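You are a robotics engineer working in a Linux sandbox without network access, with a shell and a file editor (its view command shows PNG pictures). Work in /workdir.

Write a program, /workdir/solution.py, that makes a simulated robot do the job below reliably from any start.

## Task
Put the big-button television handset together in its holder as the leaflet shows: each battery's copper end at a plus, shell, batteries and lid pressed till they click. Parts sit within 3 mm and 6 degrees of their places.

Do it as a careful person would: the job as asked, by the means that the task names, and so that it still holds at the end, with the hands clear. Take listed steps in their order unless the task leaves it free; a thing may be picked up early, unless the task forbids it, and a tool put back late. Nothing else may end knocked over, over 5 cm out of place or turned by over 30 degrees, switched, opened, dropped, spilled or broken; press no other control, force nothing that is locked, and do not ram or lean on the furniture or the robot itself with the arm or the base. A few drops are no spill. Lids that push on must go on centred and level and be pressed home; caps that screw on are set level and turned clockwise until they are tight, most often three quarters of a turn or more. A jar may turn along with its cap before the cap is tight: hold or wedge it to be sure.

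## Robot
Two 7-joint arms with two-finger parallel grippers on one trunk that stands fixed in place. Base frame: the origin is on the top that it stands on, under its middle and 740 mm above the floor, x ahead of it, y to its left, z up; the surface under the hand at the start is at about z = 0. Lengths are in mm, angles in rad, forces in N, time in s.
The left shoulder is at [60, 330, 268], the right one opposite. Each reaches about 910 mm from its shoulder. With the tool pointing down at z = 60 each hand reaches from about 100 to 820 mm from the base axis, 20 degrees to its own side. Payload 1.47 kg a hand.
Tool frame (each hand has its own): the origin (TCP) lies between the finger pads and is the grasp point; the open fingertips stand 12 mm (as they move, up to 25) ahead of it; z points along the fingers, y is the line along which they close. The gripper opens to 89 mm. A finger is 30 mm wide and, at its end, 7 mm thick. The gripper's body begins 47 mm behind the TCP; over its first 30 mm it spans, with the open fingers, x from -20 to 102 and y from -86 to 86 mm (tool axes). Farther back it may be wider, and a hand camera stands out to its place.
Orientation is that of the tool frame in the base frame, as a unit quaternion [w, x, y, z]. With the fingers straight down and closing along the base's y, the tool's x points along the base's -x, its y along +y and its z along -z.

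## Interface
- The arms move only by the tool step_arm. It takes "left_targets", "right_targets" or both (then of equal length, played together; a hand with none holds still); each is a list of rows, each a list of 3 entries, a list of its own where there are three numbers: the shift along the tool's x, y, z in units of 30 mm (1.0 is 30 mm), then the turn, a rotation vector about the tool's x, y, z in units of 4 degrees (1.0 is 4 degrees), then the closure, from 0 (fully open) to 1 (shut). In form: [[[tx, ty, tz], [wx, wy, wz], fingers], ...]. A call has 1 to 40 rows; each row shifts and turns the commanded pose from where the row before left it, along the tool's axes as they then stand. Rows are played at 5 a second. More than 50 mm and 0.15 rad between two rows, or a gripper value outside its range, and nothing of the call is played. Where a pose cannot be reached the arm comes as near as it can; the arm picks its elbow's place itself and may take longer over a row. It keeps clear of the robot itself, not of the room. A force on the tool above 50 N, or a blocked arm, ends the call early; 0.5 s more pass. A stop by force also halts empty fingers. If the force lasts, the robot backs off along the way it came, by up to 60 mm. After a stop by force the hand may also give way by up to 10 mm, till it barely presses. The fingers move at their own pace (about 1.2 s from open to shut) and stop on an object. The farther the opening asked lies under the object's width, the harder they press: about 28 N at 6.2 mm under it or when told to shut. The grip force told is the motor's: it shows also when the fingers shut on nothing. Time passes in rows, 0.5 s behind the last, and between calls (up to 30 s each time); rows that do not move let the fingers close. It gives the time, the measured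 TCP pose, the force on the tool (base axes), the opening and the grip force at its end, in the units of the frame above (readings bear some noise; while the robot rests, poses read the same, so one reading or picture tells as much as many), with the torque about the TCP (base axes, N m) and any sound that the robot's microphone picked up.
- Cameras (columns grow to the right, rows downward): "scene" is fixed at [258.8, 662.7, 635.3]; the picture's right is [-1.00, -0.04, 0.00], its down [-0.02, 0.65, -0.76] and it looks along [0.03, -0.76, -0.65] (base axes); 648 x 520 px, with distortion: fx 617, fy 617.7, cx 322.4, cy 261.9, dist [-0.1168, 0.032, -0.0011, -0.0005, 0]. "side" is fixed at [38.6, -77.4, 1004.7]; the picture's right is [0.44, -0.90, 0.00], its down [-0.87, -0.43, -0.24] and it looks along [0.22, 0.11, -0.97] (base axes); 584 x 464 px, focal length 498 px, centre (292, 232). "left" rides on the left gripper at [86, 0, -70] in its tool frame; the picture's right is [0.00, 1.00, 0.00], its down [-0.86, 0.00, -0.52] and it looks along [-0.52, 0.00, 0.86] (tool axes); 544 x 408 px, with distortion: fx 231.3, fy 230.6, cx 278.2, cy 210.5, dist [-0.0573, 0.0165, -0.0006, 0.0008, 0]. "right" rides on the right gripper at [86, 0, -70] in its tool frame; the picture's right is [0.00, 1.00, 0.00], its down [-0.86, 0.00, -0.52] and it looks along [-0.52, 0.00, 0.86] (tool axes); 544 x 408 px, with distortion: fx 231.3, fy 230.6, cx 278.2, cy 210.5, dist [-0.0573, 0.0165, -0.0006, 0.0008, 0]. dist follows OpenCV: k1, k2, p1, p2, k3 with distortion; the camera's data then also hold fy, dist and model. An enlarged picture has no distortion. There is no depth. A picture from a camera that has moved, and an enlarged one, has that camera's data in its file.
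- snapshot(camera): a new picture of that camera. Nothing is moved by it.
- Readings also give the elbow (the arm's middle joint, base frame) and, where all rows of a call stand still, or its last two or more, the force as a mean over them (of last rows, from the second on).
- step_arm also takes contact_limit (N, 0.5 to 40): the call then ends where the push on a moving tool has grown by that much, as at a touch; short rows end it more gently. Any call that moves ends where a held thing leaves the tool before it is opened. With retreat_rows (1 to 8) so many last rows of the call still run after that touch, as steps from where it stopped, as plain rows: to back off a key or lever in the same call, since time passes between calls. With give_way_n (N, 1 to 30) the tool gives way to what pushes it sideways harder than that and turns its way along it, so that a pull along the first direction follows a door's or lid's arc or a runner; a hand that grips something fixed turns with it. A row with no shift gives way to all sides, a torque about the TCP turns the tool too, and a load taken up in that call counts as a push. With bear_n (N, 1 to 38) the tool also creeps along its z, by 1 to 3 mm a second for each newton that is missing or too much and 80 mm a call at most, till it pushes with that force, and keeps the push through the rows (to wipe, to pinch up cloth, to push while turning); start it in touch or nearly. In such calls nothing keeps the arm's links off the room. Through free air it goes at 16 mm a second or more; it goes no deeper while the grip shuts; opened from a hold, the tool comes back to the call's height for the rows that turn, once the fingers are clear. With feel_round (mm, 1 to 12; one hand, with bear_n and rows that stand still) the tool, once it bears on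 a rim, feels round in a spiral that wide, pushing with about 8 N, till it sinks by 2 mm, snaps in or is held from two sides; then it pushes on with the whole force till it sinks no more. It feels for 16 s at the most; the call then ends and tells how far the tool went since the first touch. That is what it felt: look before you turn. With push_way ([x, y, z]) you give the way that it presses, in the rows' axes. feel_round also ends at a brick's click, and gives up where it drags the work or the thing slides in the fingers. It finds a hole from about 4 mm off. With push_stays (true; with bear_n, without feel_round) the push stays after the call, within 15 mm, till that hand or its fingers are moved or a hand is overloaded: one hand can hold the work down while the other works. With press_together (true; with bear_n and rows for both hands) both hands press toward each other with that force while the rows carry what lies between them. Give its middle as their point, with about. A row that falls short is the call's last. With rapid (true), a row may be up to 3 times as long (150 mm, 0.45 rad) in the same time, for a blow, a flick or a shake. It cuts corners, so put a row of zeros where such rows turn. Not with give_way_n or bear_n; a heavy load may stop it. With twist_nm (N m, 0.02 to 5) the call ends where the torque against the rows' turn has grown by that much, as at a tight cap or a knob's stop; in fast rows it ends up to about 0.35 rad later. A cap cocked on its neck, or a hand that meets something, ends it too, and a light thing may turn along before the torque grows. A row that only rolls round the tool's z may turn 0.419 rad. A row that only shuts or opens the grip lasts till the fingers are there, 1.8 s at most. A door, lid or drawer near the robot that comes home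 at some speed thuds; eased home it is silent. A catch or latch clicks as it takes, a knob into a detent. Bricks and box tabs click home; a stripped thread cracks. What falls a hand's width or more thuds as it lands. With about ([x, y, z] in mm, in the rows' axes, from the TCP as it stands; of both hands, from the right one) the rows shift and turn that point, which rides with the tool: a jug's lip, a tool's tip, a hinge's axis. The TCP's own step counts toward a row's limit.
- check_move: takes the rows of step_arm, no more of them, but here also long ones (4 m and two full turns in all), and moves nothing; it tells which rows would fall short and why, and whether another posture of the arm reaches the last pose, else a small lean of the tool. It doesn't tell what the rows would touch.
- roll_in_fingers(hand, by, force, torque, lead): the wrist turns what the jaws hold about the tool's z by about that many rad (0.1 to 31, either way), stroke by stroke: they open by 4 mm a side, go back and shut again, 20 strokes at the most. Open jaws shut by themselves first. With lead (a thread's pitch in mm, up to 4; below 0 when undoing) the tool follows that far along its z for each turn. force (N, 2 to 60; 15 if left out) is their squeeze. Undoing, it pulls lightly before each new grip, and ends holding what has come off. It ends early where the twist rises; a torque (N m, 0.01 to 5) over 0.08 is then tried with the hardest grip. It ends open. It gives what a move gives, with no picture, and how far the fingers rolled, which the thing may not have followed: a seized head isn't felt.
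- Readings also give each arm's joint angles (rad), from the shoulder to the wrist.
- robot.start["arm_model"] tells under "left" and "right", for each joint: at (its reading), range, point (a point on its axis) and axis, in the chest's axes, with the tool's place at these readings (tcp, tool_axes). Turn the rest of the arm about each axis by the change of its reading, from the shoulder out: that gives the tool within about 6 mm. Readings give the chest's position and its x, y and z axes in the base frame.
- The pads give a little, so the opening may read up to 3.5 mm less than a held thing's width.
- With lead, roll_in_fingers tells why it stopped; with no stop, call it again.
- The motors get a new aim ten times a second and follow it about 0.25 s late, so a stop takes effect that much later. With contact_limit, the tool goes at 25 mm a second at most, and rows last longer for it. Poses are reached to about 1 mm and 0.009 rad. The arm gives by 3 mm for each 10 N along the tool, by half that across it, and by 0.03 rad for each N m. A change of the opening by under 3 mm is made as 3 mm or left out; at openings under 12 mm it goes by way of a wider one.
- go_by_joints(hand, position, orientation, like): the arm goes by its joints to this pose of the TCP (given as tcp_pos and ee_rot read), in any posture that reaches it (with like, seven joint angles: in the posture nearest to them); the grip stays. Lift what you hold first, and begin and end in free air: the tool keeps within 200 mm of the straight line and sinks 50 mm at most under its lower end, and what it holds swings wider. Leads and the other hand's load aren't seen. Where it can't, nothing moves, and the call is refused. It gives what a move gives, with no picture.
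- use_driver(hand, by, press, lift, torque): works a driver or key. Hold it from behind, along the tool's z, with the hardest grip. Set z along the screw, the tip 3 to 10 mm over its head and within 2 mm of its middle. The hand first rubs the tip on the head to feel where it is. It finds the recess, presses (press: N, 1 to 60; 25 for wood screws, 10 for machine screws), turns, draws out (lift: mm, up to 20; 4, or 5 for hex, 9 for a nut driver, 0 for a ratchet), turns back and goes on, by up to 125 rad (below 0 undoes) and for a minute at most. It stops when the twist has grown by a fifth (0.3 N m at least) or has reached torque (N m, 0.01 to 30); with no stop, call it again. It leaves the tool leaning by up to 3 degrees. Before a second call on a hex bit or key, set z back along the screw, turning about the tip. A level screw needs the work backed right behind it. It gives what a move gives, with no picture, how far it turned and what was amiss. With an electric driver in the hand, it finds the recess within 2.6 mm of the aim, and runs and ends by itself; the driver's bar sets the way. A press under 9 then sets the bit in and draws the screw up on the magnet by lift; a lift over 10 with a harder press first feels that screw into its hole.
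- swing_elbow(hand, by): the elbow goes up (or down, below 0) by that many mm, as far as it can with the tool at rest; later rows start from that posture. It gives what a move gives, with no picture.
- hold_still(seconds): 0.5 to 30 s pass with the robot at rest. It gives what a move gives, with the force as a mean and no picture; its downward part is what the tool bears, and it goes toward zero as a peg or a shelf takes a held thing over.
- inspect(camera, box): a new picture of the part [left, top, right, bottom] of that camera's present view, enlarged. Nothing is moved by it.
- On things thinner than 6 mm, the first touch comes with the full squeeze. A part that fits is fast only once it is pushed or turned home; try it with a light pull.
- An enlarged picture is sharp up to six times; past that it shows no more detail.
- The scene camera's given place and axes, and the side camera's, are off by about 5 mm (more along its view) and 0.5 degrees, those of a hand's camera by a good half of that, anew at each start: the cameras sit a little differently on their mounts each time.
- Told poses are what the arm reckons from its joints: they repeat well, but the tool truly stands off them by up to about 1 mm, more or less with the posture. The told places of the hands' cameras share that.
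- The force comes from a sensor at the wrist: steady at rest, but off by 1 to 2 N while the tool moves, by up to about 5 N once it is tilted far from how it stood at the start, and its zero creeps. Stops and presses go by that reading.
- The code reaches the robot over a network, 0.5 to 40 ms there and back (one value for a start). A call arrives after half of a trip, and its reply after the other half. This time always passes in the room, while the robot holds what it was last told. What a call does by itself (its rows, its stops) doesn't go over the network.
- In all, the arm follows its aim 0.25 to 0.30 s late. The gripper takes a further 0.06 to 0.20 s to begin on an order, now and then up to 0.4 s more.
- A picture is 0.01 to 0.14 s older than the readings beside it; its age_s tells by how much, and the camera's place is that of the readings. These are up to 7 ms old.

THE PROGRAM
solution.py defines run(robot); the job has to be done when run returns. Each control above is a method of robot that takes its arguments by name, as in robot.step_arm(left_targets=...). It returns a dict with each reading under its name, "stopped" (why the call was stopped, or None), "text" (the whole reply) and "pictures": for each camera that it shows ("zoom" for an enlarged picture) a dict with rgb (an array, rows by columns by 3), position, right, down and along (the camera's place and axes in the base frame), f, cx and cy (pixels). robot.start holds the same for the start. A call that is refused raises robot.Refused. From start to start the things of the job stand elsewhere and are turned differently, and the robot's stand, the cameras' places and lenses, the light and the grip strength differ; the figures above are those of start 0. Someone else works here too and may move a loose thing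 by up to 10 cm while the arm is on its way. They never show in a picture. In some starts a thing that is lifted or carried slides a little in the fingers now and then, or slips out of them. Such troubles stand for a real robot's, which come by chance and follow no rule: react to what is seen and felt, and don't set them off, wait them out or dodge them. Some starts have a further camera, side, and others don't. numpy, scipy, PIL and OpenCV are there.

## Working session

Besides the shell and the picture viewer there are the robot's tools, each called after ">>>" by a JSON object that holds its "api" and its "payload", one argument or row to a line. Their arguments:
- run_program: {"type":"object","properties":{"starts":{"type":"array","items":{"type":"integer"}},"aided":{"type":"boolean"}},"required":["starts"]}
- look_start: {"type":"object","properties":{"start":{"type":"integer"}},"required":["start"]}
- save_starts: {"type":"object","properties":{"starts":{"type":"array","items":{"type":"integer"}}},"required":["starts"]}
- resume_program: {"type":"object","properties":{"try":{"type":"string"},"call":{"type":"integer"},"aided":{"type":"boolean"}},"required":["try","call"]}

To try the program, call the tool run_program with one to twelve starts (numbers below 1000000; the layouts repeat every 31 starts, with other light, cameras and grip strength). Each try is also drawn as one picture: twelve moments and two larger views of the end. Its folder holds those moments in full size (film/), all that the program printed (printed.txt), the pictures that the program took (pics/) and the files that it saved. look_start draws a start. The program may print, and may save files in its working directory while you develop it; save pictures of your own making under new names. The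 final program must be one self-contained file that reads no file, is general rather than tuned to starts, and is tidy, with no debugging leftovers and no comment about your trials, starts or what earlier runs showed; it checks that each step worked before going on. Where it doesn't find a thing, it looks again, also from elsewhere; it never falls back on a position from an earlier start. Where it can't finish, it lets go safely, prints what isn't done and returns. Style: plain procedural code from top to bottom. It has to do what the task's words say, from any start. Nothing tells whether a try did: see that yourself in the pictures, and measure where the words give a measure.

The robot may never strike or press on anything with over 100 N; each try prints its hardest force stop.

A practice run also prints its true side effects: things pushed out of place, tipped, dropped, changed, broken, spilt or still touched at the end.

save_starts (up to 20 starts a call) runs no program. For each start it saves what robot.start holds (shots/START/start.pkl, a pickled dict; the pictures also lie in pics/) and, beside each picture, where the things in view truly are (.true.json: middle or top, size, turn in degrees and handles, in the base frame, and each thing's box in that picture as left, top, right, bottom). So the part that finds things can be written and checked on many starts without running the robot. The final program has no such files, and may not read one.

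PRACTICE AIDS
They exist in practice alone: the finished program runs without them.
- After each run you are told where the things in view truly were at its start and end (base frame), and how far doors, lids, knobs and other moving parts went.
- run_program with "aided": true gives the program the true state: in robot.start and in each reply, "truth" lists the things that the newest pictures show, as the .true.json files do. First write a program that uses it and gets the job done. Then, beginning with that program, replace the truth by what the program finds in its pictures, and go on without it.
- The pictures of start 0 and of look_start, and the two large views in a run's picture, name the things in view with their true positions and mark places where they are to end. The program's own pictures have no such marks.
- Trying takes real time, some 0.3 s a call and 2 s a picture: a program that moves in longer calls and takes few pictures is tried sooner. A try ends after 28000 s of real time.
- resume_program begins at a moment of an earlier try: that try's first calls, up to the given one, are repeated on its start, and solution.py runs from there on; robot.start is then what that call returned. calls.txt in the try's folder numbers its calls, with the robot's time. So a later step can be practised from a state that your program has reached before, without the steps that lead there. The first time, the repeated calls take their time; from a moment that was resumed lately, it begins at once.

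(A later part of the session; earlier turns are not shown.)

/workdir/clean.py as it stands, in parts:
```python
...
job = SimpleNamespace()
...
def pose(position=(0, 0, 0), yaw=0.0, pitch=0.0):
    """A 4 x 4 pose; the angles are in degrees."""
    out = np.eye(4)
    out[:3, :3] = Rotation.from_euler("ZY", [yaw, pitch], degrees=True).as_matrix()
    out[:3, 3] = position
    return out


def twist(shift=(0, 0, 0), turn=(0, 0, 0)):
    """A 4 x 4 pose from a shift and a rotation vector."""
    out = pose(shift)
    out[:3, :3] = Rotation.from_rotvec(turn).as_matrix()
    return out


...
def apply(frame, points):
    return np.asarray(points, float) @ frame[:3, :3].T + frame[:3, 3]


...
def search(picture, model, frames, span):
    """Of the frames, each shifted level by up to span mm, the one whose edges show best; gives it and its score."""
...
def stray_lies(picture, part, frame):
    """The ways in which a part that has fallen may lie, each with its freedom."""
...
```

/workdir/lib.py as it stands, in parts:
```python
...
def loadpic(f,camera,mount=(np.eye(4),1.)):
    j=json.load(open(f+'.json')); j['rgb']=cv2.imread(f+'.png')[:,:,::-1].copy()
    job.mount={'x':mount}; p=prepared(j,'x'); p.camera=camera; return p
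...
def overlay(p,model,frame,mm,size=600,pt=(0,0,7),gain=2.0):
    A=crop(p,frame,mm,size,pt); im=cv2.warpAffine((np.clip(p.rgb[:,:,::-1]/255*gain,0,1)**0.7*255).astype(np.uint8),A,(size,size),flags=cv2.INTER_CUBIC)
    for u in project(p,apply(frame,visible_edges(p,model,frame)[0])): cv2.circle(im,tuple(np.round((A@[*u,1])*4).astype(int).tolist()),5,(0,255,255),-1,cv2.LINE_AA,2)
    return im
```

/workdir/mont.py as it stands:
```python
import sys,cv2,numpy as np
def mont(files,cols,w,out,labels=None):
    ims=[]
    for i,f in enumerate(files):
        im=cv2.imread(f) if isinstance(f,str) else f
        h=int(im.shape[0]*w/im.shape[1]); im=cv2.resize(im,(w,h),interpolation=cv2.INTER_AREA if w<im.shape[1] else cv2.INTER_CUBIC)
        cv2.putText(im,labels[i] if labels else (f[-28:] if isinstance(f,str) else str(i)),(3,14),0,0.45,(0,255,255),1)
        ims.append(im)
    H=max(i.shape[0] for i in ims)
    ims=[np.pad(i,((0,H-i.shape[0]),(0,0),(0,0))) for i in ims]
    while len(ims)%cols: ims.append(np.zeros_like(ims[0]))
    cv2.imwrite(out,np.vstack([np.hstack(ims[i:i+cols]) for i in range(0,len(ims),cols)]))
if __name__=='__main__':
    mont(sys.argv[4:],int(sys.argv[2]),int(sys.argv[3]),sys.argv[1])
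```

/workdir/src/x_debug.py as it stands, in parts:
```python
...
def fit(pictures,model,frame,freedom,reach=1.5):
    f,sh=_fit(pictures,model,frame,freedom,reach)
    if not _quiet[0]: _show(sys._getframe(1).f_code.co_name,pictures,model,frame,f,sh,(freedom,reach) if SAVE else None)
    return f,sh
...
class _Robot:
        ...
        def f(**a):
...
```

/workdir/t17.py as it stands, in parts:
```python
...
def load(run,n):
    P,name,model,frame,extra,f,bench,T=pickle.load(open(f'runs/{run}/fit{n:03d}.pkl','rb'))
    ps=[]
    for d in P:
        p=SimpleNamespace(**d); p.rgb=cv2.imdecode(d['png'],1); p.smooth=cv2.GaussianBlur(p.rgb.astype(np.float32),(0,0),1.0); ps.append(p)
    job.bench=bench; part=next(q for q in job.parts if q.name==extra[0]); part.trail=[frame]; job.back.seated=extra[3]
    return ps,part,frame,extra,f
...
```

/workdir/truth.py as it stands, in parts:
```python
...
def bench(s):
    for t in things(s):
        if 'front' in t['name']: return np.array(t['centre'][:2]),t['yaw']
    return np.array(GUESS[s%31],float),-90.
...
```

```bash
cd /workdir; cat lg.sh; cat fv.py; ./lg.sh 020_start11 158 215 170
```

```text
#!/bin/bash
# lg.sh run from to [width]
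awk -v a=$2 -v b=$3 '/^\[/{split(substr($1,2),x," "); n=x[1]+0} n>=a&&n<=b&&/^\[/' runs/$1/log.txt | sed -E "s/step //; s/\{.contact_limit.: 4(.0)?\}//; s/stopped in row ([0-9]+) \([a-z]+ hand\): the force on the tool changed.*/TOUCH \1/; s/\/assem[a-z]*//; s/ +/ /g" | cut -c1-${4:-150}
import sys
from mont import mont
d=sys.argv[1]; ns=sys.argv[4:]
mont([f'runs/{d}/fit{int(n):03d}.jpg' for n in ns],int(sys.argv[2]),int(sys.argv[3]),'v/a.png',ns)
[158 232s] l set_opening 1 (1.03,13.87,78.30 y167.79 t-0.0,-0.2) F [-0.2 -0.2 -0.2] o 0.0 J0.6,0.1,0.3 
[158 232s] #### DROP second rocker 85.17114434523567 (-29.17,35.23,42.92 y-22.38 t-0.0,-0.0)
[158 232s] GO FAILED left (39.39,-10.92,57.05 y-179.83 t-0.0,0.0) at (1.03,13.87,78.30 y167.79 t-0.0,-0.2) [ 0.56 0.07 0.34 2.45 -0.04 0.62 -0.86]
[159 234s] l set_opening/holding 1 (1.03,13.87,78.30 y167.79 t-0.0,-0.2) F [-0.2 -0.4 -0.3] o 0.0 J0.6,0.1,0.3 
[160 235s] l set_opening/holding 1 (1.03,13.87,78.30 y167.79 t-0.0,-0.2) F [-0.2 -0.3 -0.2] o 0.0 J0.6,0.1,0.3 
[161 236s] l set_opening/let_go 1 (1.03,13.87,78.20 y167.79 t-0.0,-0.2) F [-0.2 -0.1 -0.2] o 16.0 J0.6,0.1,0.3 
[162 237s] l slide/lift 4 (0.83,13.37,108.60 y167.79 t-0.0,-0.2) F [ 0.2 -0.3 -0.2] o 16.0 J0.6,-0.0,0.3 
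[163 238s] l go 3 (39.38,-10.54,80.90 y179.97 t0.0,0.0) F [-0.2 -0.3 -0.2] o 31.9 J0.6,0.1,0.4 
[164 238s] fit#56 shows_seated ROCKER 0.23 (38.96,-11.00,10.97 y-0.10 t0.0,0.0) d (-0.76,-0.07,-0.01 y-0.28 t0.0,0.0)
[164 238s] !!!! FAILED shows_seated second rocker
[165 242s] l go 14 (-7.55,4.45,166.00 y-89.98 t-0.1,0.2) F [ 0. -0.1 -0.5] o 88.8 J0.5,-0.2,0.4 
[167 242s] fit#57 identify* ROCKER 0.86 (-30.71,66.97,16.15 y26.28 t-17.7,6.4) d (-0.62,9.63,16.15 y-177.71 t-17.7,6.4)
[168 248s] l go 6 (-9.71,28.94,71.60 y-63.99 t-0.2,0.1) F [ 0. -0.1 0. ] o 88.8 J0.5,0.1,0.4 
[169 248s] fit#58 identify* ROCKER 0.66 (-30.64,66.54,17.60 y26.29 t-15.7,7.8) d (-0.34,-0.26,-1.46 y0.42 t-1.9,-1.3)
[169 248s] ==== plan second rocker left 0 (0, 0, -25) TIP (-29.40,68.11,11.31 y-153.71 t0.0,0.0)
[170 257s] l go 18 (-25.40,69.00,67.60 y-178.57 t-0.1,0.1) F [-0.2 -0.4 -0.2] o 34.9 J0.3,0.2,0.5 
[171 260s] l creep/grasp 15 (-25.61,70.50,40.00 y-178.57 t-0.1,-0.1) F [-0.7 -0.2 0.6] o 24.8 J0.4,0.2,0.4 TOUCH 11
[171 260s] !!!! FAILED grasp second rocker
[172 260s] l set_opening/let_go 1 (-25.61,70.50,40.00 y-178.57 t-0.1,0.1) F [-0.2 -0.2 -0.4] o 32.8 J0.4,0.2,0.4 
[173 262s] l slide/lift 4 (-25.71,70.00,70.20 y-178.57 t-0.1,-0.1) F [-0.2 -0.3 -0.2] o 32.8 J0.4,0.2,0.4 
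[174 265s] l go 14 (-30.26,51.79,165.70 y-90.21 t0.2,0.3) F [ 0. -0.4 -0.2] o 88.8 J0.3,-0.1,0.4 
[176 265s] fit#59 identify* ROCKER 0.42 (191.46,52.89,-0.07 y-107.23 t8.8,-45.1) d (7.94,7.17,-0.07 y160.98 t8.8,-45.1)
[177 265s] fit#60 identify* ROCKER 0.52 (8.22,113.79,28.96 y22.88 t8.5,71.6) d (3.94,-14.49,28.96 y-157.42 t8.5,71.6)
[178 265s] fit#61 identify* ROCKER 0.32 (-31.03,73.45,17.68 y175.27 t-1.1,15.1) d (-0.90,-5.51,2.68 y-31.01 t-1.1,15.1)
[179 283s] l go 13 (-45.50,68.16,165.50 y-179.87 t0.2,0.2) F [-0.3 0. -0.2] o 88.8 J0.4,-0.1,0.3 
[181 283s] fit#62 identify* ROCKER 0.67 (-141.86,165.48,29.54 y-3.81 t-1.6,-65.7) d (-22.53,0.04,29.54 y176.63 t-1.6,-65.7)
[182 283s] fit#63 identify* ROCKER 0.77 (-27.95,67.30,19.38 y26.19 t-5.1,8.0) d (-0.94,1.37,4.38 y179.90 t-5.1,8.0)
[183 295s] l go 10 (-47.00,108.05,74.50 y116.26 t-0.0,0.1) F [-0.4 0.2 -0.1] o 88.8 J0.4,0.2,0.3 
[184 295s] fit#64 identify* ROCKER 0.83 (-30.19,65.92,17.50 y25.83 t-18.0,7.7) d (2.77,-0.50,1.59 y0.33 t13.1,0.3)
[184 295s] ==== plan second rocker left 0 (22, 11, 0) TIP (-28.70,67.58,11.28 y-154.17 t0.0,0.0)
[185 304s] l go 17 (-25.31,69.50,73.90 y-154.38 t21.9,-0.1) F [ 0. 0.1 -0.7] o 34.9 J0.4,0.0,0.4 
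[186 307s] l creep/grasp 14 (-26.00,69.20,42.80 y-154.00 t22.0,0.1) F [-0.5 0. 0.7] o 24.8 J0.4,0.2,0.4 TOUCH 12
[186 307s] !!!! FAILED grasp second rocker
[187 308s] l set_opening/let_go 1 (-26.10,69.00,42.90 y-154.00 t22.0,0.1) F [-0.7 0.2 0.1] o 32.8 J0.4,0.2,0.4 
[188 309s] l slide/lift 4 (-26.40,68.80,72.20 y-153.82 t21.9,0.0) F [ 0. 0.1 -0.8] o 32.8 J0.4,0.0,0.4 
[189 312s] l go 13 (-28.56,50.60,166.20 y-90.21 t0.2,0.2) F [-0.4 0.2 -0.1] o 88.4 J0.2,-0.1,0.6 
[191 312s] fit#65 identify* ROCKER 0.54 (14.69,99.37,10.60 y175.03 t-55.0,4.8) d (-3.36,0.66,10.60 y1.34 t-55.0,4.8)
[192 312s] fit#66 identify* ROCKER 0.66 (-30.46,67.10,17.84 y25.73 t-14.3,5.4) d (1.80,-0.33,2.85 y179.90 t-14.3,5.4)
[193 323s] l go 6 (-9.91,28.34,73.50 y-64.57 t-0.2,-0.1) F [-0.5 0.1 -0.2] o 88.4 J0.2,0.1,0.6 
[194 323s] fit#67 identify* ROCKER 0.73 (-29.65,66.10,14.33 y26.40 t-14.6,9.1) d (0.55,-1.58,3.35 y0.29 t0.3,-3.8)
[194 323s] ==== plan second rocker left 0 (0, 11, -25) TIP (-28.60,67.75,8.03 y-153.60 t0.0,0.0)
[195 332s] l go 18 (-14.51,69.53,64.10 y-178.24 t-0.1,0.1) F [-0.4 0. -0.5] o 35.3 J0.0,0.2,0.8 
[196 335s] l creep/grasp 15 (-14.51,69.93,39.00 y-178.24 t0.1,-0.1) F [-0.9 -0.4 0.3] o 25.2 J0.1,0.3,0.7 TOUCH 10
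[196 335s] !!!! FAILED grasp second rocker
[197 336s] l set_opening/let_go 1 (-14.51,69.93,38.90 y-178.73 t0.1,-0.1) F [-0.5 -0.2 -0.4] o 33.2 J0.1,0.3,0.7 
[198 338s] l slide/lift 4 (-14.80,68.83,69.00 y-178.73 t0.1,-0.1) F [-0.6 -0.2 -0.4] o 33.2 J-0.0,0.2,0.8 
[199 338s] swin l straighten/go/look_down 0 (-14.80,68.83,68.90 y-178.73 t0.1,-0.1) F [-0.3 0. -0.4] o 33.2 J0.0,0.2,0.8 {'hand': 'left', 'by': 300} 
[200 342s] l go 14 (-28.86,51.60,165.70 y-90.21 t0.2,-0.1) F [-0.4 0.1 -0.3] o 88.4 J-0.0,-0.1,0.8 
[202 342s] fit#68 identify* ROCKER 0.37 (-63.10,93.31,22.12 y-172.94 t-2.8,-75.6) d (-10.80,-14.66,22.12 y11.32 t-2.8,-75.6)
[203 342s] fit#69 identify* ROCKER 0.44 (15.22,99.51,5.09 y-15.09 t51.9,-1.2) d (-3.79,0.73,5.09 y164.49 t51.9,-1.2)
[204 342s] fit#70 identify* ROCKER 0.33 (-29.72,79.07,36.39 y175.57 t-4.6,14.1) d (-4.03,-10.64,21.39 y-30.83 t-4.6,14.1)
[205 358s] l go 13 (-44.90,67.26,165.80 y179.97 t0.1,-0.2) F [-0.4 -0.3 -0.3] o 88.4 J0.1,-0.1,0.6 
[207 358s] fit#71 identify* ROCKER 0.92 (-29.09,66.27,18.75 y25.89 t-13.4,9.3) d (1.10,1.10,3.75 y179.49 t-13.4,9.3)
[208 366s] l go 11 (-48.00,107.45,73.70 y116.37 t0.1,0.1) F [-0.6 -0.3 -0.5] o 88.4 J0.1,0.2,0.6 
[209 366s] fit#72 identify* ROCKER 0.82 (-29.39,65.74,16.11 y27.40 t-16.8,15.0) d (1.08,-0.76,2.36 y-0.07 t3.5,-6.0)
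[209 366s] ==== plan second rocker left 0 (-22, -11, 0) TIP (-28.39,68.10,10.03 y-152.60 t0.0,0.0)
[210 376s] l go 18 (-25.81,69.60,72.90 y-152.43 t-21.8,0.1) F [-0.8 -0.4 0.2] o 34.4 J0.4,0.4,0.4 
[211 379s] l creep/grasp 15 (-24.51,70.91,42.80 y-152.44 t-21.8,0.0) F [-1.1 -0.5 1.4] o 24.4 J0.4,0.5,0.4 TOUCH 13
[211 379s] !!!! FAILED grasp second rocker
[212 380s] l set_opening/let_go 1 (-24.51,70.91,42.60 y-152.43 t-21.8,0.1) F [-1. -0.6 -0.1] o 32.3 J0.4,0.5,0.4 
[213 381s] l slide/lift 4 (-23.61,70.61,72.70 y-152.49 t-22.2,0.1) F [-1.1 -0.6 -0.1] o 32.3 J0.4,0.4,0.4 
[214 384s] l go 13 (-27.86,51.20,165.90 y-90.32 t0.1,-0.2) F [-0.4 -0.2 -0.5] o 88.4 J0.4,-0.1,0.4 
```

```bash
cd /workdir && ./lg.sh 020_start15 62 200 130 | grep -v "^.*step.*\(slide\|set_opening\)" 
```

```text
[62 61s] l set_opening 1 (-61.01,64.11,78.55 y94.75 t0.0,-0.1) F [-0.5 0. 0.3] o 0.0 J0.3,0.1,0.3 
[62 61s] #### DROP round button 187.10672152213849 (-97.90,78.00,43.67 y95.96 t0.1,0.1)
[62 61s] GO FAILED left (73.00,11.62,56.28 y90.00 t-0.0,0.0) at (-61.01,64.11,78.55 y94.75 t0.0,-0.1) [ 0.27 0.08 0.26 2.44 -0.03 
[63 62s] l set_opening/holding 1 (-61.01,64.11,78.55 y94.64 t0.0,-0.1) F [-0.3 -0.1 0.2] o 0.0 J0.3,0.1,0.3 
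[64 63s] l set_opening/holding 1 (-61.01,64.11,78.55 y94.64 t0.0,-0.1) F [-0.2 -0.2 0.2] o 0.0 J0.3,0.1,0.3 
[65 64s] l set_opening/let_go 1 (-61.01,64.11,78.55 y94.64 t0.0,-0.1) F [-0.2 0. 0.2] o 16.0 J0.3,0.1,0.3 
[66 65s] l slide/lift 4 (-61.11,63.61,108.25 y94.75 t0.0,-0.1) F [-0.3 -0.1 -0.4] o 16.0 J0.3,0.0,0.3 
[67 67s] l go 5 (72.93,10.56,80.35 y89.94 t0.2,0.0) F [-0.3 0.4 0.1] o 32.0 J0.5,0.2,0.4 
[68 67s] fit#34 shows_seated ROUND 0.24 (72.79,12.98,11.04 y90.22 t-0.0,-0.0) d (1.98,0.21,0.04 y0.22 t-0.0,-0.0)
[68 67s] !!!! FAILED shows_seated round button
[69 69s] l go 6 (-44.70,74.49,161.95 y90.17 t0.1,0.0) F [-0.4 -0.3 0. ] o 88.8 J0.3,-0.0,0.3 
[71 69s] fit#35 identify* ROUND 0.63 (-214.79,95.21,6.43 y-104.28 t-67.9,4.5) d (-3.20,-4.42,6.48 y59.08 t-67.9,4.5)
[72 75s] l go 14 (-274.16,103.25,52.95 y165.76 t15.2,-0.0) F [-0.1 0.1 -0.1] o 88.8 J-0.1,0.2,-0.0 
[73 75s] fit#36 identify* ROUND 0.68 (-215.47,96.20,6.58 y-96.03 t-56.8,23.9) d (-0.50,-0.88,-0.66 y20.98 t0.1,0.0)
[73 75s] ==== plan round button left 0 (0, -11, 0) TIP (-217.17,90.31,9.01 y73.86 t0.0,0.0)
[74 84s] l go 17 (-215.87,97.18,65.15 y73.95 t-0.1,0.2) F [-0.2 -0.3 -0.3] o 38.4 J-1.4,0.8,1.5 
[75 87s] l slide/lift 10 (-215.17,96.68,170.05 y73.84 t0.2,-0.0) F [-0.1 -0.2 -0.2] o 38.4 J-1.5,0.8,1.9 
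[76 91s] go_b l straighten/go/hover 0 (-215.17,96.68,169.85 y73.61 t0.2,0.1) F [-0.2 0. 0.1] o 38.4 J1.1,-0.3,-0.9 {'hand': 'left'
[77 92s] swin l straighten/go/hover 0 (-215.27,96.58,169.85 y73.61 t0.2,0.1) F [-0.3 0.1 0.1] o 38.4 J1.1,-0.3,-0.9 {'hand': 'left
[78 93s] l go 4 (-214.57,96.68,65.25 y74.19 t-0.0,-0.3) F [-0.2 0. 0.1] o 38.4 J1.9,-0.3,-1.8 
[79 97s] l creep/grasp 15 (-215.17,97.18,28.55 y74.19 t-0.0,-0.3) F [-0.5 0.2 0.2] o 28.5 J2.1,-0.4,-2.0 
[80 98s] l set_opening/holding 1 (-215.07,97.18,28.45 y74.19 t0.1,0.2) F [-0.4 0. 0.2] o 16.8 J2.1,-0.4,-2.0 
[81 100s] l set_opening/holding 1 (-215.07,97.18,28.45 y74.19 t0.1,0.2) F [-0.4 -0.1 -0.1] o 16.8 J2.1,-0.4,-2.0 
[82 103s] l slide/lift 13 (-215.27,96.98,170.35 y74.19 t0.1,0.2) F [-0.1 0.2 -0.2] o 16.8 J1.4,-0.5,-1.2 
[83 104s] go_b l straighten/go/set_down 0 (-214.97,96.78,170.25 y74.06 t0.0,0.3) F [-0.2 -0.1 -0.3] o 16.8 J1.1,-0.3,-0.9 {'hand':
[84 105s] swin l straighten/go/set_down 0 (-215.07,96.68,170.45 y74.06 t0.0,0.3) F [-0.2 0. -0.1] o 16.8 J1.1,-0.3,-0.9 {'hand': '
[85 109s] l go 14 (-53.86,-71.20,32.55 y74.03 t49.8,-0.2) F [ 0.3 -0.1 -0.3] o 16.8 J2.8,-0.9,-2.1 
[86 112s] l slide/lift 13 (-54.16,-70.80,170.65 y73.89 t50.2,-0.2) F [-0.1 0.2 -0.3] o 16.8 J2.6,-0.7,-1.8 
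[87 113s] swin l straighten/go/set_down 0 (-54.16,-70.70,170.55 y73.93 t50.0,-0.2) F [ 0. -0.2 -0.2] o 16.8 J2.9,-0.4,-2.2 {'hand'
[88 115s] l go 7 (-54.26,-70.50,33.25 y73.88 t50.1,-0.1) F [-0.1 0. -0.2] o 16.8 J2.8,-0.9,-2.1 
[89 116s] l set_opening/holding 1 (-54.26,-70.50,33.05 y73.88 t50.1,-0.1) F [ 0.1 0. -0.3] o 16.8 J2.8,-0.9,-2.1 
[90 117s] l creep/set_down 12 (-53.86,-70.40,27.85 y73.88 t50.1,-0.1) F [ 0.4 -0.4 0.2] o 16.8 J2.8,-0.9,-2.1 TOUCH 5
[91 118s] l set_opening/let_go 1 (-53.96,-70.50,27.85 y73.88 t50.1,-0.1) F [ 0.1 -0.3 -0.2] o 25.6 J2.8,-0.9,-2.1 
[92 120s] l slide/lift 4 (-54.26,-71.30,57.65 y73.83 t50.0,-0.0) F [ 0. 0. -0.2] o 25.9 J2.7,-0.8,-2.1 
[93 122s] l slide/lift 11 (-54.46,-70.50,169.75 y73.89 t49.9,-0.1) F [ 0.2 0.2 -0.4] o 88.8 J2.6,-0.6,-1.9 
[94 126s] go_b l straighten/go/look_down 0 (-54.36,-70.50,169.85 y73.94 t49.9,0.0) F [-0.3 -0.1 0.3] o 88.8 J0.4,0.2,0.2 {'hand': 
[95 128s] l go 8 (-59.32,-34.29,152.25 y89.74 t15.2,-0.3) F [-0.2 0.1 0.3] o 88.8 J0.3,-0.2,0.2 
[97 128s] fit#37 identify* ROUND 0.84 (-52.21,-73.42,11.75 y-75.79 t56.6,0.1) d (3.98,2.76,11.81 y41.07 t56.6,0.1)
[98 134s] l go 17 (-97.77,-77.95,65.15 y-165.84 t-0.1,0.1) F [-0.1 0.2 -0.4] o 88.8 J0.1,-0.4,0.7 
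[99 134s] fit#38 identify* ROUND 0.72 (-52.16,-73.14,12.07 y-166.59 t-0.4,-56.9) d (0.41,0.12,0.04 y90.54 t0.2,0.4)
[99 134s] ==== plan round button left 0 (0, 0, 0) TIP (-53.53,-67.78,8.47 y-75.63 t0.0,0.0)
[100 138s] swin l straighten/go/hover 0 (-97.87,-78.25,65.25 y-165.84 t-0.1,0.1) F [0.1 0.1 0. ] o 88.8 J0.3,-0.4,0.5 {'hand': 'le
[101 142s] l go 15 (-54.15,-64.30,65.35 y-75.70 t-0.2,-0.0) F [-0.2 0. -0.2] o 38.4 J-0.1,-0.3,0.9 
[102 145s] l creep/grasp 15 (-53.95,-64.10,27.35 y-75.59 t0.2,0.1) F [-0.5 0.3 0.3] o 28.5 J-0.2,-0.1,1.0 
[103 147s] l set_opening/holding 1 (-53.95,-64.10,27.35 y-75.59 t0.2,0.1) F [-0.6 0.2 0.3] o 17.3 J-0.2,-0.1,1.0 
[104 148s] l set_opening/holding 1 (-53.95,-64.10,27.35 y-75.59 t0.2,0.1) F [-0.4 0.2 0.2] o 17.3 J-0.2,-0.1,1.0 
[105 152s] l go 19 (-37.59,-101.42,40.15 y-75.57 t50.1,-0.1) F [-0.4 0.1 0.1] o 17.3 J-0.1,-0.8,1.8 
[106 156s] l slide/lift 12 (-37.89,-102.12,169.55 y-75.57 t50.1,-0.1) F [-0.1 0.1 -0.4] o 17.3 J0.4,-0.9,1.1 
[107 157s] go_b l straighten/go/set_down 0 (-37.69,-102.22,169.05 y-75.62 t50.2,0.0) F [-0.4 0.1 -0.1] o 17.3 J0.8,-0.6,0.6 {'hand
[108 158s] swin l straighten/go/set_down 0 (-37.99,-102.22,169.15 y-75.51 t50.2,0.1) F [-0.5 0.4 -0.1] o 17.3 J1.2,-0.5,0.2 {'hand
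[109 161s] l go 13 (-37.09,-102.42,39.35 y-75.47 t49.8,-0.1) F [-0.3 0.2 0. ] o 17.3 J1.1,0.1,0.2 
[110 162s] l set_opening/holding 1 (-37.09,-102.42,39.55 y-75.47 t49.8,-0.1) F [-0.2 0.2 0. ] o 17.3 J1.1,0.1,0.2 
[111 164s] l creep/set_down 11 (-37.09,-101.82,27.55 y-75.62 t49.8,-0.0) F [-0.3 0.4 0.6] o 17.3 J1.1,0.1,0.2 TOUCH 9
[112 165s] l set_opening/let_go 1 (-37.09,-101.82,27.45 y-75.62 t49.8,-0.0) F [-0.1 0.3 -0.2] o 25.6 J1.1,0.1,0.2 
[113 166s] l slide/lift 4 (-37.49,-102.22,57.25 y-75.62 t49.8,-0.0) F [-0.1 0.2 -0.2] o 25.6 J1.1,-0.0,0.3 
[114 174s] l go 37 (-40.06,-72.52,161.65 y90.17 t-0.0,0.1) F [-0.1 0.2 0.2] o 88.8 J2.1,-1.0,-1.1 
[116 174s] fit#39 identify* ROUND 0.62 (-38.25,-96.47,8.13 y-73.58 t67.8,-1.7) d (6.89,1.38,8.18 y17.23 t67.8,-1.7)
[117 179s] swin l straighten/go/look_down 0 (-39.96,-72.32,161.25 y90.16 t0.1,0.2) F [-0.2 -0.1 0. ] o 88.8 J1.0,-0.4,-0.1 {'hand'
[118 182s] l go 12 (-85.57,-79.17,68.85 y166.54 t-0.4,0.1) F [-0.3 0.1 -0.3] o 88.8 J0.7,-0.3,0.0 
[119 182s] fit#40 identify* ROUND 0.75 (-38.39,-95.54,6.29 y-79.12 t65.3,10.1) d (-2.05,0.18,0.17 y-13.00 t-0.0,-0.6)
[119 182s] ==== plan round button left 0 (0, 0, 0) TIP (-39.98,-89.65,8.79 y-74.93 t0.0,0.0)
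[120 189s] l go 18 (-40.57,-85.62,65.15 y-75.00 t0.1,-0.1) F [ 0.1 0. -0.1] o 38.4 J0.4,-0.2,0.5 
[121 193s] l creep/grasp 15 (-40.97,-85.82,27.25 y-75.00 t0.0,-0.1) F [-0.4 0. -0.3] o 28.5 J0.3,-0.1,0.5 
[122 194s] l set_opening/holding 1 (-40.97,-85.82,27.15 y-75.00 t0.0,-0.1) F [-0.4 0. -0.1] o 16.8 J0.3,-0.1,0.5 
[123 196s] l set_opening/holding 1 (-40.97,-85.82,27.15 y-75.00 t0.0,-0.1) F [-0.3 0. 0. ] o 16.8 J0.3,-0.1,0.5 
[124 199s] l go 13 (-36.89,-100.62,40.35 y-74.84 t49.8,0.2) F [0. 0. 0.] o 16.8 J-0.2,-0.8,1.8 
[125 202s] l slide/lift 12 (-37.49,-101.92,170.05 y-74.84 t49.8,0.2) F [-0.4 0. -0.1] o 16.8 J0.4,-0.9,1.1 
[126 203s] go_b l straighten/go/set_down 0 (-37.19,-101.82,169.85 y-74.90 t49.9,0.3) F [-0.4 0.4 -0.4] o 16.8 J0.8,-0.6,0.6 {'hand
[127 204s] swin l straighten/go/set_down 0 (-37.49,-101.82,169.85 y-74.72 t49.9,0.3) F [0.1 0.2 0.1] o 16.8 J1.2,-0.5,0.2 {'hand':
[128 208s] l go 13 (-37.39,-101.62,40.35 y-74.95 t49.9,-0.1) F [0. 0.4 0.2] o 16.8 J1.1,0.1,0.2 
[129 208s] l set_opening/holding 1 (-37.39,-101.62,40.55 y-74.95 t49.9,-0.1) F [-0.1 0.5 0.2] o 16.8 J1.1,0.1,0.2 
[130 211s] l creep/set_down 12 (-37.19,-101.72,27.55 y-74.95 t49.9,-0.1) F [-0.3 0.1 0.7] o 16.8 J1.1,0.1,0.2 TOUCH 9
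[131 212s] l set_opening/let_go 1 (-37.29,-101.72,27.45 y-74.95 t49.9,-0.1) F [-0.3 0. -0.2] o 25.6 J1.1,0.1,0.2 
[132 213s] l slide/lift 4 (-37.59,-101.72,57.45 y-74.95 t49.9,-0.1) F [-0.4 0.1 -0.2] o 25.6 J1.1,-0.0,0.3 
[133 221s] l go 37 (-40.46,-72.92,161.75 y89.94 t-0.2,0.1) F [ 0. 0.1 -0.1] o 88.8 J2.1,-1.0,-1.1 
[135 221s] fit#41 identify* ROUND 0.87 (-40.15,-92.34,-0.04 y-86.35 t-0.0,-0.0) d (-0.94,-0.37,0.01 y3.84 t-0.0,-0.0)
[136 226s] swin l straighten/go/look_down 0 (-40.06,-72.82,161.65 y89.94 t-0.1,0.1) F [-0.2 0. -0.3] o 88.8 J0.9,-0.4,-0.1 {'hand'
[137 229s] l go 14 (-85.89,-95.16,66.05 y-176.25 t-0.1,0.2) F [-0.3 -0.2 -0.1] o 88.8 J0.6,-0.4,0.2 
[138 229s] fit#42 identify* ROUND 0.88 (-40.38,-92.36,-0.04 y-85.24 t-0.0,-0.0) d (0.00,-0.23,0.01 y1.11 t-0.0,-0.0)
[138 229s] ==== plan round button left 270 (0, 0, 0) (-40.38,-92.36,-0.04 y-85.24 t-0.0,-0.0)
[139 233s] l go 4 (-39.88,-92.42,70.35 y-175.28 t-0.1,-0.1) F [ 0.2 0. -0.3] o 28.0 J0.6,-0.2,0.3 
[140 233s] fit#43 locate ROUND 0.92 (-40.33,-92.22,-0.04 y-86.22 t-0.0,-0.0) d (-0.14,0.06,-0.00 y-0.98 t0.0,0.0)
[141 237s] l creep/grasp 14 (-40.38,-91.62,34.25 y-176.25 t-0.1,-0.1) F [-0.3 -0.4 -0.2] o 22.1 J0.6,-0.1,0.3 
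[142 238s] l set_opening/holding 1 (-40.48,-91.62,34.25 y-176.25 t-0.1,-0.1) F [-0.2 0.1 0. ] o 8.0 J0.6,-0.1,0.3 
[143 241s] l go 11 (72.73,10.76,56.15 y-179.90 t-0.1,-0.1) F [-0.1 0. -0.3] o 8.0 J0.6,0.3,0.3 
[144 241s] fit#44 sits_well ROUND 0.78 (72.36,10.96,21.87 y-89.90 t-0.1,-0.1) d (-0.15,-0.38,0.01 y0.01 t-0.0,0.0)
[145 241s] fit#45 measure_base shell 0.70 (-0.07,-0.33,0.02 y0.04 t0.0,-0.0) d (-0.07,-0.33,0.02 y0.04 t0.0,-0.0)
[146 243s] l creep/lower_in 5 (73.33,10.96,49.95 y-179.90 t0.0,-0.2) F [-0.7 0. 2.2] o 8.0 J0.6,0.3,0.3 
[147 244s] l set_opening/let_go 1 (73.03,10.86,48.45 y-179.90 t0.0,-0.2) F [ 0.1 0.1 -0.5] o 15.7 J0.6,0.3,0.3 
[148 245s] l slide/lift 4 (73.13,10.96,79.05 y-179.90 t0.0,-0.2) F [-0.1 0.1 -0.3] o 15.7 J0.6,0.2,0.3 
[149 246s] l go 2 (72.73,10.76,80.85 y-179.90 t0.0,-0.2) F [ 0. -0.2 -0.3] o 31.7 J0.6,0.2,0.3 
[150 246s] fit#46 shows_seated ROUND 0.86 (73.39,10.86,11.07 y-89.33 t0.0,-0.1) d (-0.14,0.46,0.05 y0.63 t0.0,-0.1)
[150 246s] ==== plan first rocker left 0 (0, 0, 0) (-195.07,-73.72,-0.05 y-88.68 t-0.0,0.0)
[151 249s] l go 14 (-195.16,-73.84,69.75 y-88.35 t-0.1,0.3) F [-0.3 -0.1 -0.4] o 27.5 J0.2,-0.6,0.1 
[152 249s] fit#47 locate ROCKER 0.87 (-195.46,-73.38,-0.03 y-88.87 t0.0,-0.0) d (-0.35,-0.39,0.01 y-0.19 t0.0,-0.0)
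[153 253s] l creep/grasp 14 (-195.76,-73.14,34.15 y-88.92 t-0.2,0.3) F [ 0.1 -0.1 0.1] o 21.6 J0.2,-0.4,0.1 
[154 254s] l set_opening/holding 1 (-195.76,-73.14,34.15 y-88.92 t-0.1,0.3) F [ 0.2 -0.1 0.1] o 8.0 J0.2,-0.4,0.1 
[155 257s] l go/put_in 12 (-1.78,-3.46,76.95 y-163.48 t-0.2,0.1) F [ 0.2 0. -0.3] o 19.5 J0.5,0.0,0.2 
[156 258s] l set_opening 1 (-2.08,-2.86,76.75 y-163.48 t-0.1,0.2) F [ 0.3 0.1 -0.2] o 0.0 J0.5,0.0,0.2 
[156 258s] #### DROP first rocker 82.60155829228187 (-35.34,-15.18,43.76 y-150.87 t0.0,0.1)
[156 258s] GO FAILED left (40.02,12.20,56.20 y-179.96 t0.0,0.0) at (-2.08,-2.86,76.75 y-163.48 t-0.1,0.2) [ 0.52 0.03 0.23 2.5 -0.
[157 260s] l set_opening/holding 1 (-2.08,-2.86,76.85 y-163.48 t-0.1,0.2) F [ 0.1 0.3 -0.1] o 0.0 J0.5,0.0,0.2 
[158 261s] l set_opening/holding 1 (-1.98,-2.86,76.85 y-163.48 t-0.1,0.2) F [ 0.1 0.3 -0.2] o 0.0 J0.5,0.0,0.2 
[159 262s] l set_opening/let_go 1 (-2.18,-3.06,76.95 y-163.48 t-0.1,0.2) F [ 0.4 0.3 -0.1] o 16.0 J0.5,0.0,0.2 
[160 263s] l slide/lift 4 (-2.08,-3.36,107.15 y-163.39 t-0.1,0.2) F [-0.2 0.4 -0.4] o 16.0 J0.5,-0.0,0.2 
[161 264s] l go 4 (39.93,12.09,81.25 y179.77 t-0.3,0.0) F [ 0.1 0.2 -0.4] o 32.0 J0.5,0.1,0.3 
[162 264s] fit#48 shows_seated ROCKER 0.33 (38.30,11.10,11.03 y178.93 t0.0,0.0) d (1.63,1.10,0.01 y-1.11 t0.0,0.0)
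[162 264s] !!!! FAILED shows_seated first rocker
[163 268s] l go 14 (-9.70,-22.25,165.65 y-90.06 t0.5,-0.0) F [0.1 0.1 0.1] o 88.8 J0.5,-0.2,0.3 
[165 268s] fit#49 identify* ROCKER 0.27 (-55.05,-25.66,31.54 y-125.25 t62.5,1.3) d (-1.19,3.65,16.59 y16.77 t62.5,1.3)
[166 268s] fit#50 identify* ROCKER 0.46 (-44.14,-20.79,12.54 y-147.64 t-61.2,12.6) d (7.00,1.01,-2.41 y1.97 t-61.2,12.6)
[167 268s] fit#51 identify* ROCKER 0.32 (-21.57,-23.59,0.87 y-124.55 t-66.4,3.9) d (7.94,12.23,-14.08 y32.65 t-66.4,3.9)
[168 268s] fit#52 identify* ROCKER 0.30 (-5.42,-10.71,18.99 y-49.55 t-68.0,-2.1) d (8.12,6.72,4.04 y115.23 t-68.0,-2.1)
[169 268s] fit#53 identify* ROCKER 0.33 (36.03,-9.16,8.99 y91.37 t1.0,-3.1) d (-13.72,16.18,-5.96 y-96.26 t1.0,-3.1)
[170 268s] fit#54 identify* ROCKER 0.49 (44.51,10.39,8.29 y-1.44 t6.6,-4.1) d (-4.58,1.81,-6.66 y178.52 t6.6,-4.1)
[171 301s] l go 13 (-25.39,-5.73,165.95 y179.94 t0.2,0.0) F [-0.2 0.2 -0.2] o 88.8 J0.6,-0.2,0.1 
[173 301s] fit#55 identify* ROCKER 0.56 (-257.04,277.43,8.57 y-85.09 t58.4,-1.5) d (-1.67,-0.82,8.62 y153.48 t58.4,-1.5)
[174 301s] fit#56 identify* ROCKER 0.47 (-56.91,-12.65,24.13 y32.37 t1.5,11.4) d (-7.74,-7.75,9.18 y174.39 t1.5,11.4)
[175 301s] fit#57 identify* ROCKER 0.45 (-49.84,-11.19,33.49 y34.17 t12.8,7.9) d (7.06,-10.15,18.55 y-176.23 t12.8,7.9)
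[176 301s] fit#58 identify* ROCKER 0.33 (-35.76,-22.49,31.37 y-171.99 t64.9,2.7) d (20.60,5.72,16.43 y-14.80 t64.9,2.7)
[177 301s] fit#59 identify* ROCKER 0.29 (8.93,-3.31,23.28 y12.51 t73.9,1.7) d (-7.67,3.36,8.33 y177.29 t73.9,1.7)
[178 301s] fit#60 identify* ROCKER 0.27 (7.22,-3.00,31.73 y-128.13 t57.8,-2.6) d (14.02,6.25,16.78 y44.24 t57.8,-2.6)
[179 301s] fit#61 identify* ROCKER 0.48 (40.84,13.29,17.42 y1.16 t3.8,-10.9) d (-0.91,-1.09,2.47 y-178.88 t3.8,-10.9)
[179 301s] ==== plan first rocker left 0 (35, 0, -25) TIP (-257.62,283.03,5.12 y-85.09 t0.0,0.0)
[180 348s] l go 24 (-174.69,170.43,111.25 y-110.10 t35.1,-0.1) F [ 0. 0.1 -0.4] o 34.7 J0.0,0.1,-0.1 {'contact_limit': 10} TOUCH 2
[180 348s] GO FAILED left (-262.94,273.39,65.44 y-110.09 t35.0,0.0) at (-174.69,170.43,111.25 y-110.10 t35.1,-0.1) [ 0.04 0.12 -0.
[181 351s] l go 8 (-9.80,-22.85,166.25 y-90.18 t0.0,0.0) F [ 0.1 -0.1 -0.4] o 88.3 J-1.4,0.4,2.2 
[182 352s] l slide/lift 2 (-9.20,-22.45,170.05 y-90.18 t0.0,0.0) F [ 0.5 -0.2 -0.2] o 88.3 J-1.4,0.4,2.2 
[183 356s] go_b l straighten/go/look_down 0 (-9.00,-22.55,170.05 y-90.18 t0.1,-0.2) F [ 0.2 -0.3 -0.4] o 88.3 J0.8,-0.2,-0.0 {'han
[184 356s] l go 2 (-9.90,-22.35,166.35 y-90.18 t0.1,0.3) F [ 0.2 -0.3 -0.3] o 88.3 J0.8,-0.2,-0.0 
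[186 356s] fit#62 identify* ROCKER 0.27 (-60.73,-34.01,12.60 y-125.91 t61.9,1.1) d (8.43,6.74,-2.35 y16.11 t61.9,1.1)
[187 356s] fit#63 identify* ROCKER 0.43 (-44.69,-21.15,12.39 y-147.50 t-57.8,12.9) d (7.66,1.05,-2.56 y2.10 t-57.8,12.9)
[188 356s] fit#64 identify* ROCKER 0.43 (-23.73,-26.44,30.00 y-81.54 t59.3,17.8) d (11.05,14.02,15.05 y75.65 t59.3,17.8)
[189 356s] fit#65 identify* ROCKER 0.31 (-7.75,-9.13,22.37 y-53.86 t-69.0,-5.1) d (9.95,4.59,7.42 y110.92 t-69.0,-5.1)
[190 356s] fit#66 identify* ROCKER 0.35 (35.69,-8.90,9.76 y92.14 t0.9,-4.3) d (-13.42,15.88,-5.19 y-95.49 t0.9,-4.3)
[191 356s] fit#67 identify* ROCKER 0.46 (40.23,11.06,16.06 y2.05 t-4.5,6.9) d (-0.30,1.14,1.11 y-177.99 t-4.5,6.9)
[192 388s] l go 13 (-25.88,-5.33,165.95 y-179.90 t0.2,0.2) F [ 0.2 0.3 -0.2] o 88.3 J0.9,-0.2,-0.2 
[194 388s] fit#68 identify* ROCKER 0.56 (-257.64,279.04,8.33 y-85.08 t58.6,-1.6) d (-2.32,-0.27,8.39 y153.52 t58.6,-1.6)
[195 388s] fit#69 identify* ROCKER 0.36 (-53.55,-8.91,17.55 y-147.69 t-61.0,-13.3) d (-12.68,-8.63,2.60 y-5.68 t-61.0,-13.3)
[196 388s] fit#70 identify* ROCKER 0.50 (-53.89,-10.85,24.32 y32.82 t7.5,11.2) d (10.38,-12.50,9.37 y-177.57 t7.5,11.2)
[197 388s] fit#71 identify* ROCKER 0.36 (-34.88,-16.09,32.10 y107.73 t-1.7,-70.1) d (17.31,0.16,17.15 y-95.07 t-1.7,-70.1)
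[198 388s] fit#72 identify* ROCKER 0.30 (3.99,-3.33,5.00 y-159.68 t-74.3,-3.2) d (-2.90,2.07,-9.94 y5.10 t-74.3,-3.2)
[199 388s] fit#73 identify* ROCKER 0.29 (2.93,-4.41,32.57 y-95.49 t2.7,-73.2) d (18.45,7.08,17.62 y76.88 t2.7,-73.2)
[200 388s] fit#74 identify* ROCKER 0.49 (40.97,13.19,18.45 y0.90 t3.1,-10.1) d (-1.05,-1.00,3.50 y-179.14 t3.1,-10.1)
```

```bash
cd /workdir && rm -f v/a.png && python - <<'EOF'
from mont import mont
fs=[f'runs/020_start15/fit{n:03d}.jpg' for n in (49,56,70,55,36,37)]+[f'runs/020_start11/fit{n:03d}.jpg' for n in (58,64,60)]
mont(fs,3,440,'v/a.png',[f[-20:-4] for f in fs])
EOF
```

```text
(no output)
```

View /workdir/v/a.png

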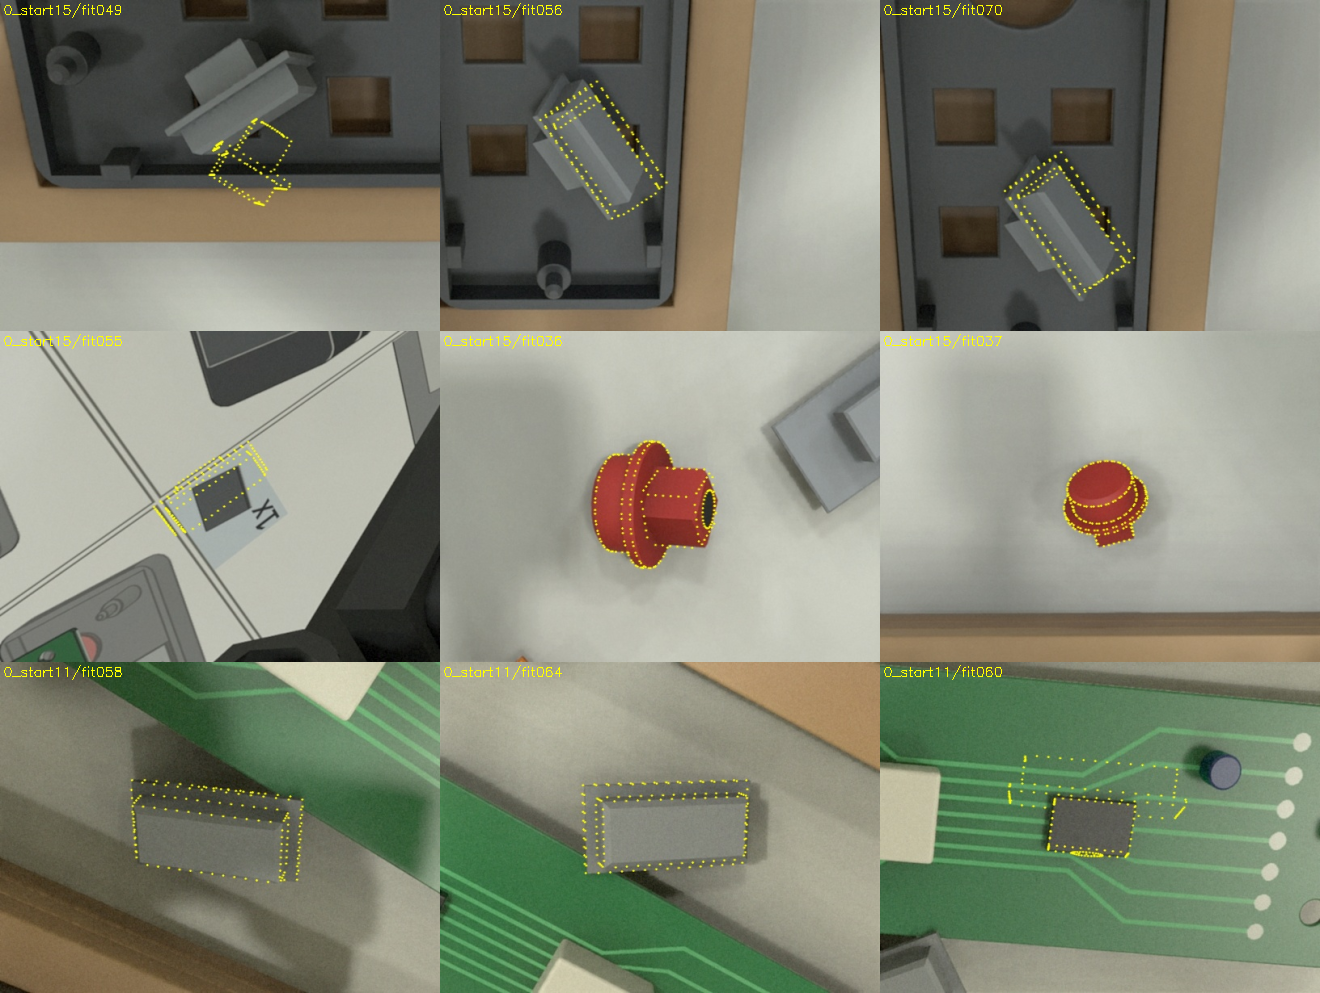

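```bash
cd /workdir && cat > t18.py <<'EOF'
from t17 import *
for n in (56,70,49):
    ps,part,frame,extra,f=load('020_start15',n); print(n,fs(frame),extra[2])
    out=[]
    for lie,freedom in stray_lies(ps[0],part,frame):
        middle=pose(apply(lie,(0,0,8)))
        g,sc=search(ps[0],part.model,[middle@pose(yaw=t)@inv(middle)@lie for t in extra[1]],extra[2])
        h,_=fit(ps,part.model,g,freedom,2.8); h,sh=fit(ps,part.model,h,freedom,2.2)
        out.append((sc,sh,fs(g),fs(h)))
    out.sort(reverse=True)
    for i,o in enumerate(out):
        if i<4 or o[1]>0.5: print(i,'%.2f %.2f'%o[:2],*o[2:])
EOF
python t18.py
```

```text
56 (-58.2,-23.5,14.9 y-142 tilt0) 13.6
0 0.56 0.39 (-58.0,-8.8,11.9 y-122 tilt120) (-53.3,-8.7,18.2 y-142 tilt116)
1 0.55 0.37 (-56.2,-19.7,24.0 y28 tilt68) (-56.4,-19.6,21.6 y20 tilt73)
2 0.54 0.34 (-73.9,-21.4,5.0 y28 tilt68) (-72.9,-21.1,7.1 y21 tilt70)
3 0.54 0.52 (-60.0,-13.0,15.9 y38 tilt180) (-56.9,-12.6,24.1 y32 tilt169)
70 (-38.6,-16.4,14.9 y-150 tilt0) 13.6
0 0.53 0.39 (-56.0,-7.9,11.9 y-120 tilt120) (-55.0,-8.9,15.0 y-141 tilt118)
1 0.52 0.32 (-51.2,-4.2,30.9 y-30 tilt120) (-50.6,-4.7,31.2 y-22 tilt119)
2 0.52 0.55 (-59.4,-12.2,15.9 y30 tilt180) (-53.9,-10.8,24.3 y33 tilt166)
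3 0.51 0.52 (-50.3,-12.7,34.9 y40 tilt180) (-50.6,-11.2,32.1 y34 tilt166)
49 (-58.2,-23.5,14.9 y-142 tilt0) 13.6
0 0.62 0.32 (-60.2,-34.1,11.9 y-122 tilt120) (-61.0,-34.5,11.4 y-126 tilt119)
1 0.61 0.32 (-54.2,-26.0,30.9 y-122 tilt120) (-55.1,-25.7,31.5 y-125 tilt117)
2 0.58 0.26 (-63.9,-19.6,5.0 y-112 tilt68) (-63.6,-19.5,6.0 y-113 tilt69)
3 0.56 0.24 (-59.7,-11.5,24.0 y-112 tilt68) (-60.8,-11.6,24.3 y-118 tilt64)
```

```bash
cd /workdir && cat > t18.py <<'EOF'
from t17 import *
rng=np.random.default_rng(0); ims=[]
for n in (56,49):
    ps,part,frame,extra,f=load('020_start15',n)
    out=[]; t=time.time()
    for i in range(150):
        g=job.bench@pose((-53+rng.normal()*1.5,-6+rng.normal()*1.5,24),32+rng.normal()*5,rng.normal()*10)@twist(turn=(np.radians(rng.choice([-1,1])*rng.uniform(60,140)),0,0))@pose((0,0,-8))
        h,_=fit(ps,part.model,g,(6,6,10,25,25,15),2.8); h,sh=fit(ps,part.model,h,(6,6,10,25,25,15),2.2)
        out.append((sh,i,h))
    out.sort(reverse=True); print(time.time()-t)
    for o in out[:5]: print('%.2f'%o[0],fs(o[2]),np.round((inv(job.bench)@o[2])[2,:3],2),apply(inv(job.bench)@o[2],(0,0,8)), search(ps[0],part.model,[o[2]],13.6)[1])
    ims.append(overlay(ps[0],part.model,out[0][2],55,400,(0,0,8),1.6))
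cv2.imwrite('v/a.png',np.hstack(ims))
EOF
rm -f v/a.png; python t18.py
```

```text
6.822401762008667
0.94 (-48.7,-12.4,28.7 y-147 tilt115) [ 0.01 -0.91 -0.42] [-52.52  -6.22  25.3 ] 0.5220678857130396
0.94 (-48.7,-12.4,28.6 y-147 tilt115) [ 0.01 -0.91 -0.42] [-52.55  -6.22  25.26] 0.5223003813562075
0.94 (-48.7,-12.4,28.6 y-147 tilt115) [ 0.01 -0.91 -0.42] [-52.54  -6.22  25.27] 0.5222065713733055
0.94 (-48.7,-12.4,28.6 y-147 tilt115) [ 0.01 -0.91 -0.42] [-52.56  -6.22  25.24] 0.5223473980336808
0.94 (-48.7,-12.4,28.6 y-147 tilt115) [ 0.01 -0.91 -0.42] [-52.54  -6.22  25.27] 0.522214881286716
7.23632550239563
0.82 (-48.9,-11.5,29.8 y-148 tilt115) [-0.   -0.91 -0.42] [-52.76  -5.37  26.43] 0.5247810990850118
0.82 (-48.9,-11.6,29.5 y-148 tilt115) [-0.   -0.91 -0.42] [-52.81  -5.45  26.16] 0.5244703480693975
0.82 (-48.9,-11.6,29.4 y-148 tilt115) [-0.   -0.91 -0.42] [-52.83  -5.5   26.  ] 0.5239450787832408
0.82 (-48.9,-11.6,29.3 y-148 tilt115) [-0.   -0.91 -0.42] [-52.84  -5.5   25.99] 0.5238996562319994
0.82 (-48.9,-11.6,29.3 y-148 tilt115) [-0.   -0.91 -0.42] [-52.83  -5.5   25.99] 0.5238158496049686
```

View /workdir/v/a.png

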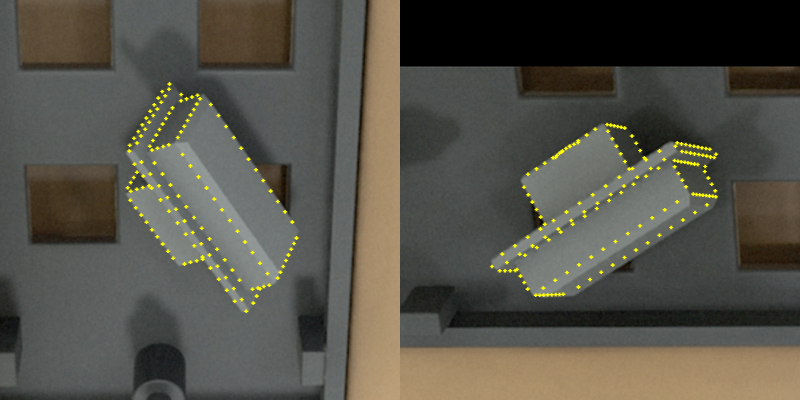

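```bash
cd /workdir && ls runs/020_start15/pics | grep -v zoom | grep png | tr '\n' ' '; sed -n '163,166p' runs/020_start15/calls.txt | cut -c1-150
```

```text
000_left.png 000_right.png 000_scene.png 000_side.png 006_right.png 041_left.png 059_left.png 080_left.png 115_left.png 139_left.png 161_left.png 195_left.png 205_left.png 220_left.png 230_left.png 244_left.png 253_left.png 260_left.png 263_left.png 267_left.png 271_left.png 274_left.png 278_left.png 281_left.png 163 267.9 s step_arm
164 267.9 s snapshot
165 267.9 s inspect
166 273.0 s inspect
```

```bash
cd /workdir && cat > t19.py <<'EOF'
from t17 import *
ims=[]
for f in sys.argv[1:]:
    v=loadpic('runs/'+f,'left')
    white=np.median(v.smooth[:250].reshape(-1,3),0).astype(np.float32)
    h,s,val=cv2.split(cv2.cvtColor(v.rgb/white,cv2.COLOR_RGB2HSV))
    a=v.rgb[:,:,::-1].copy()
    b=cv2.applyColorMap(np.clip(val*255,0,255).astype(np.uint8),cv2.COLORMAP_NIPY if 0 else cv2.COLORMAP_TURBO); b[s>0.28]=0
    ims.append(np.hstack([a,b])); print(white)
cv2.imwrite('v/a.png',np.vstack(ims))
EOF
rm -f v/a.png; python t19.py 020_start15/pics/195_left 020_start15/pics/205_left
```

```text
[107.1  109.17 100.31]
[108.57 108.97  99.67]
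```

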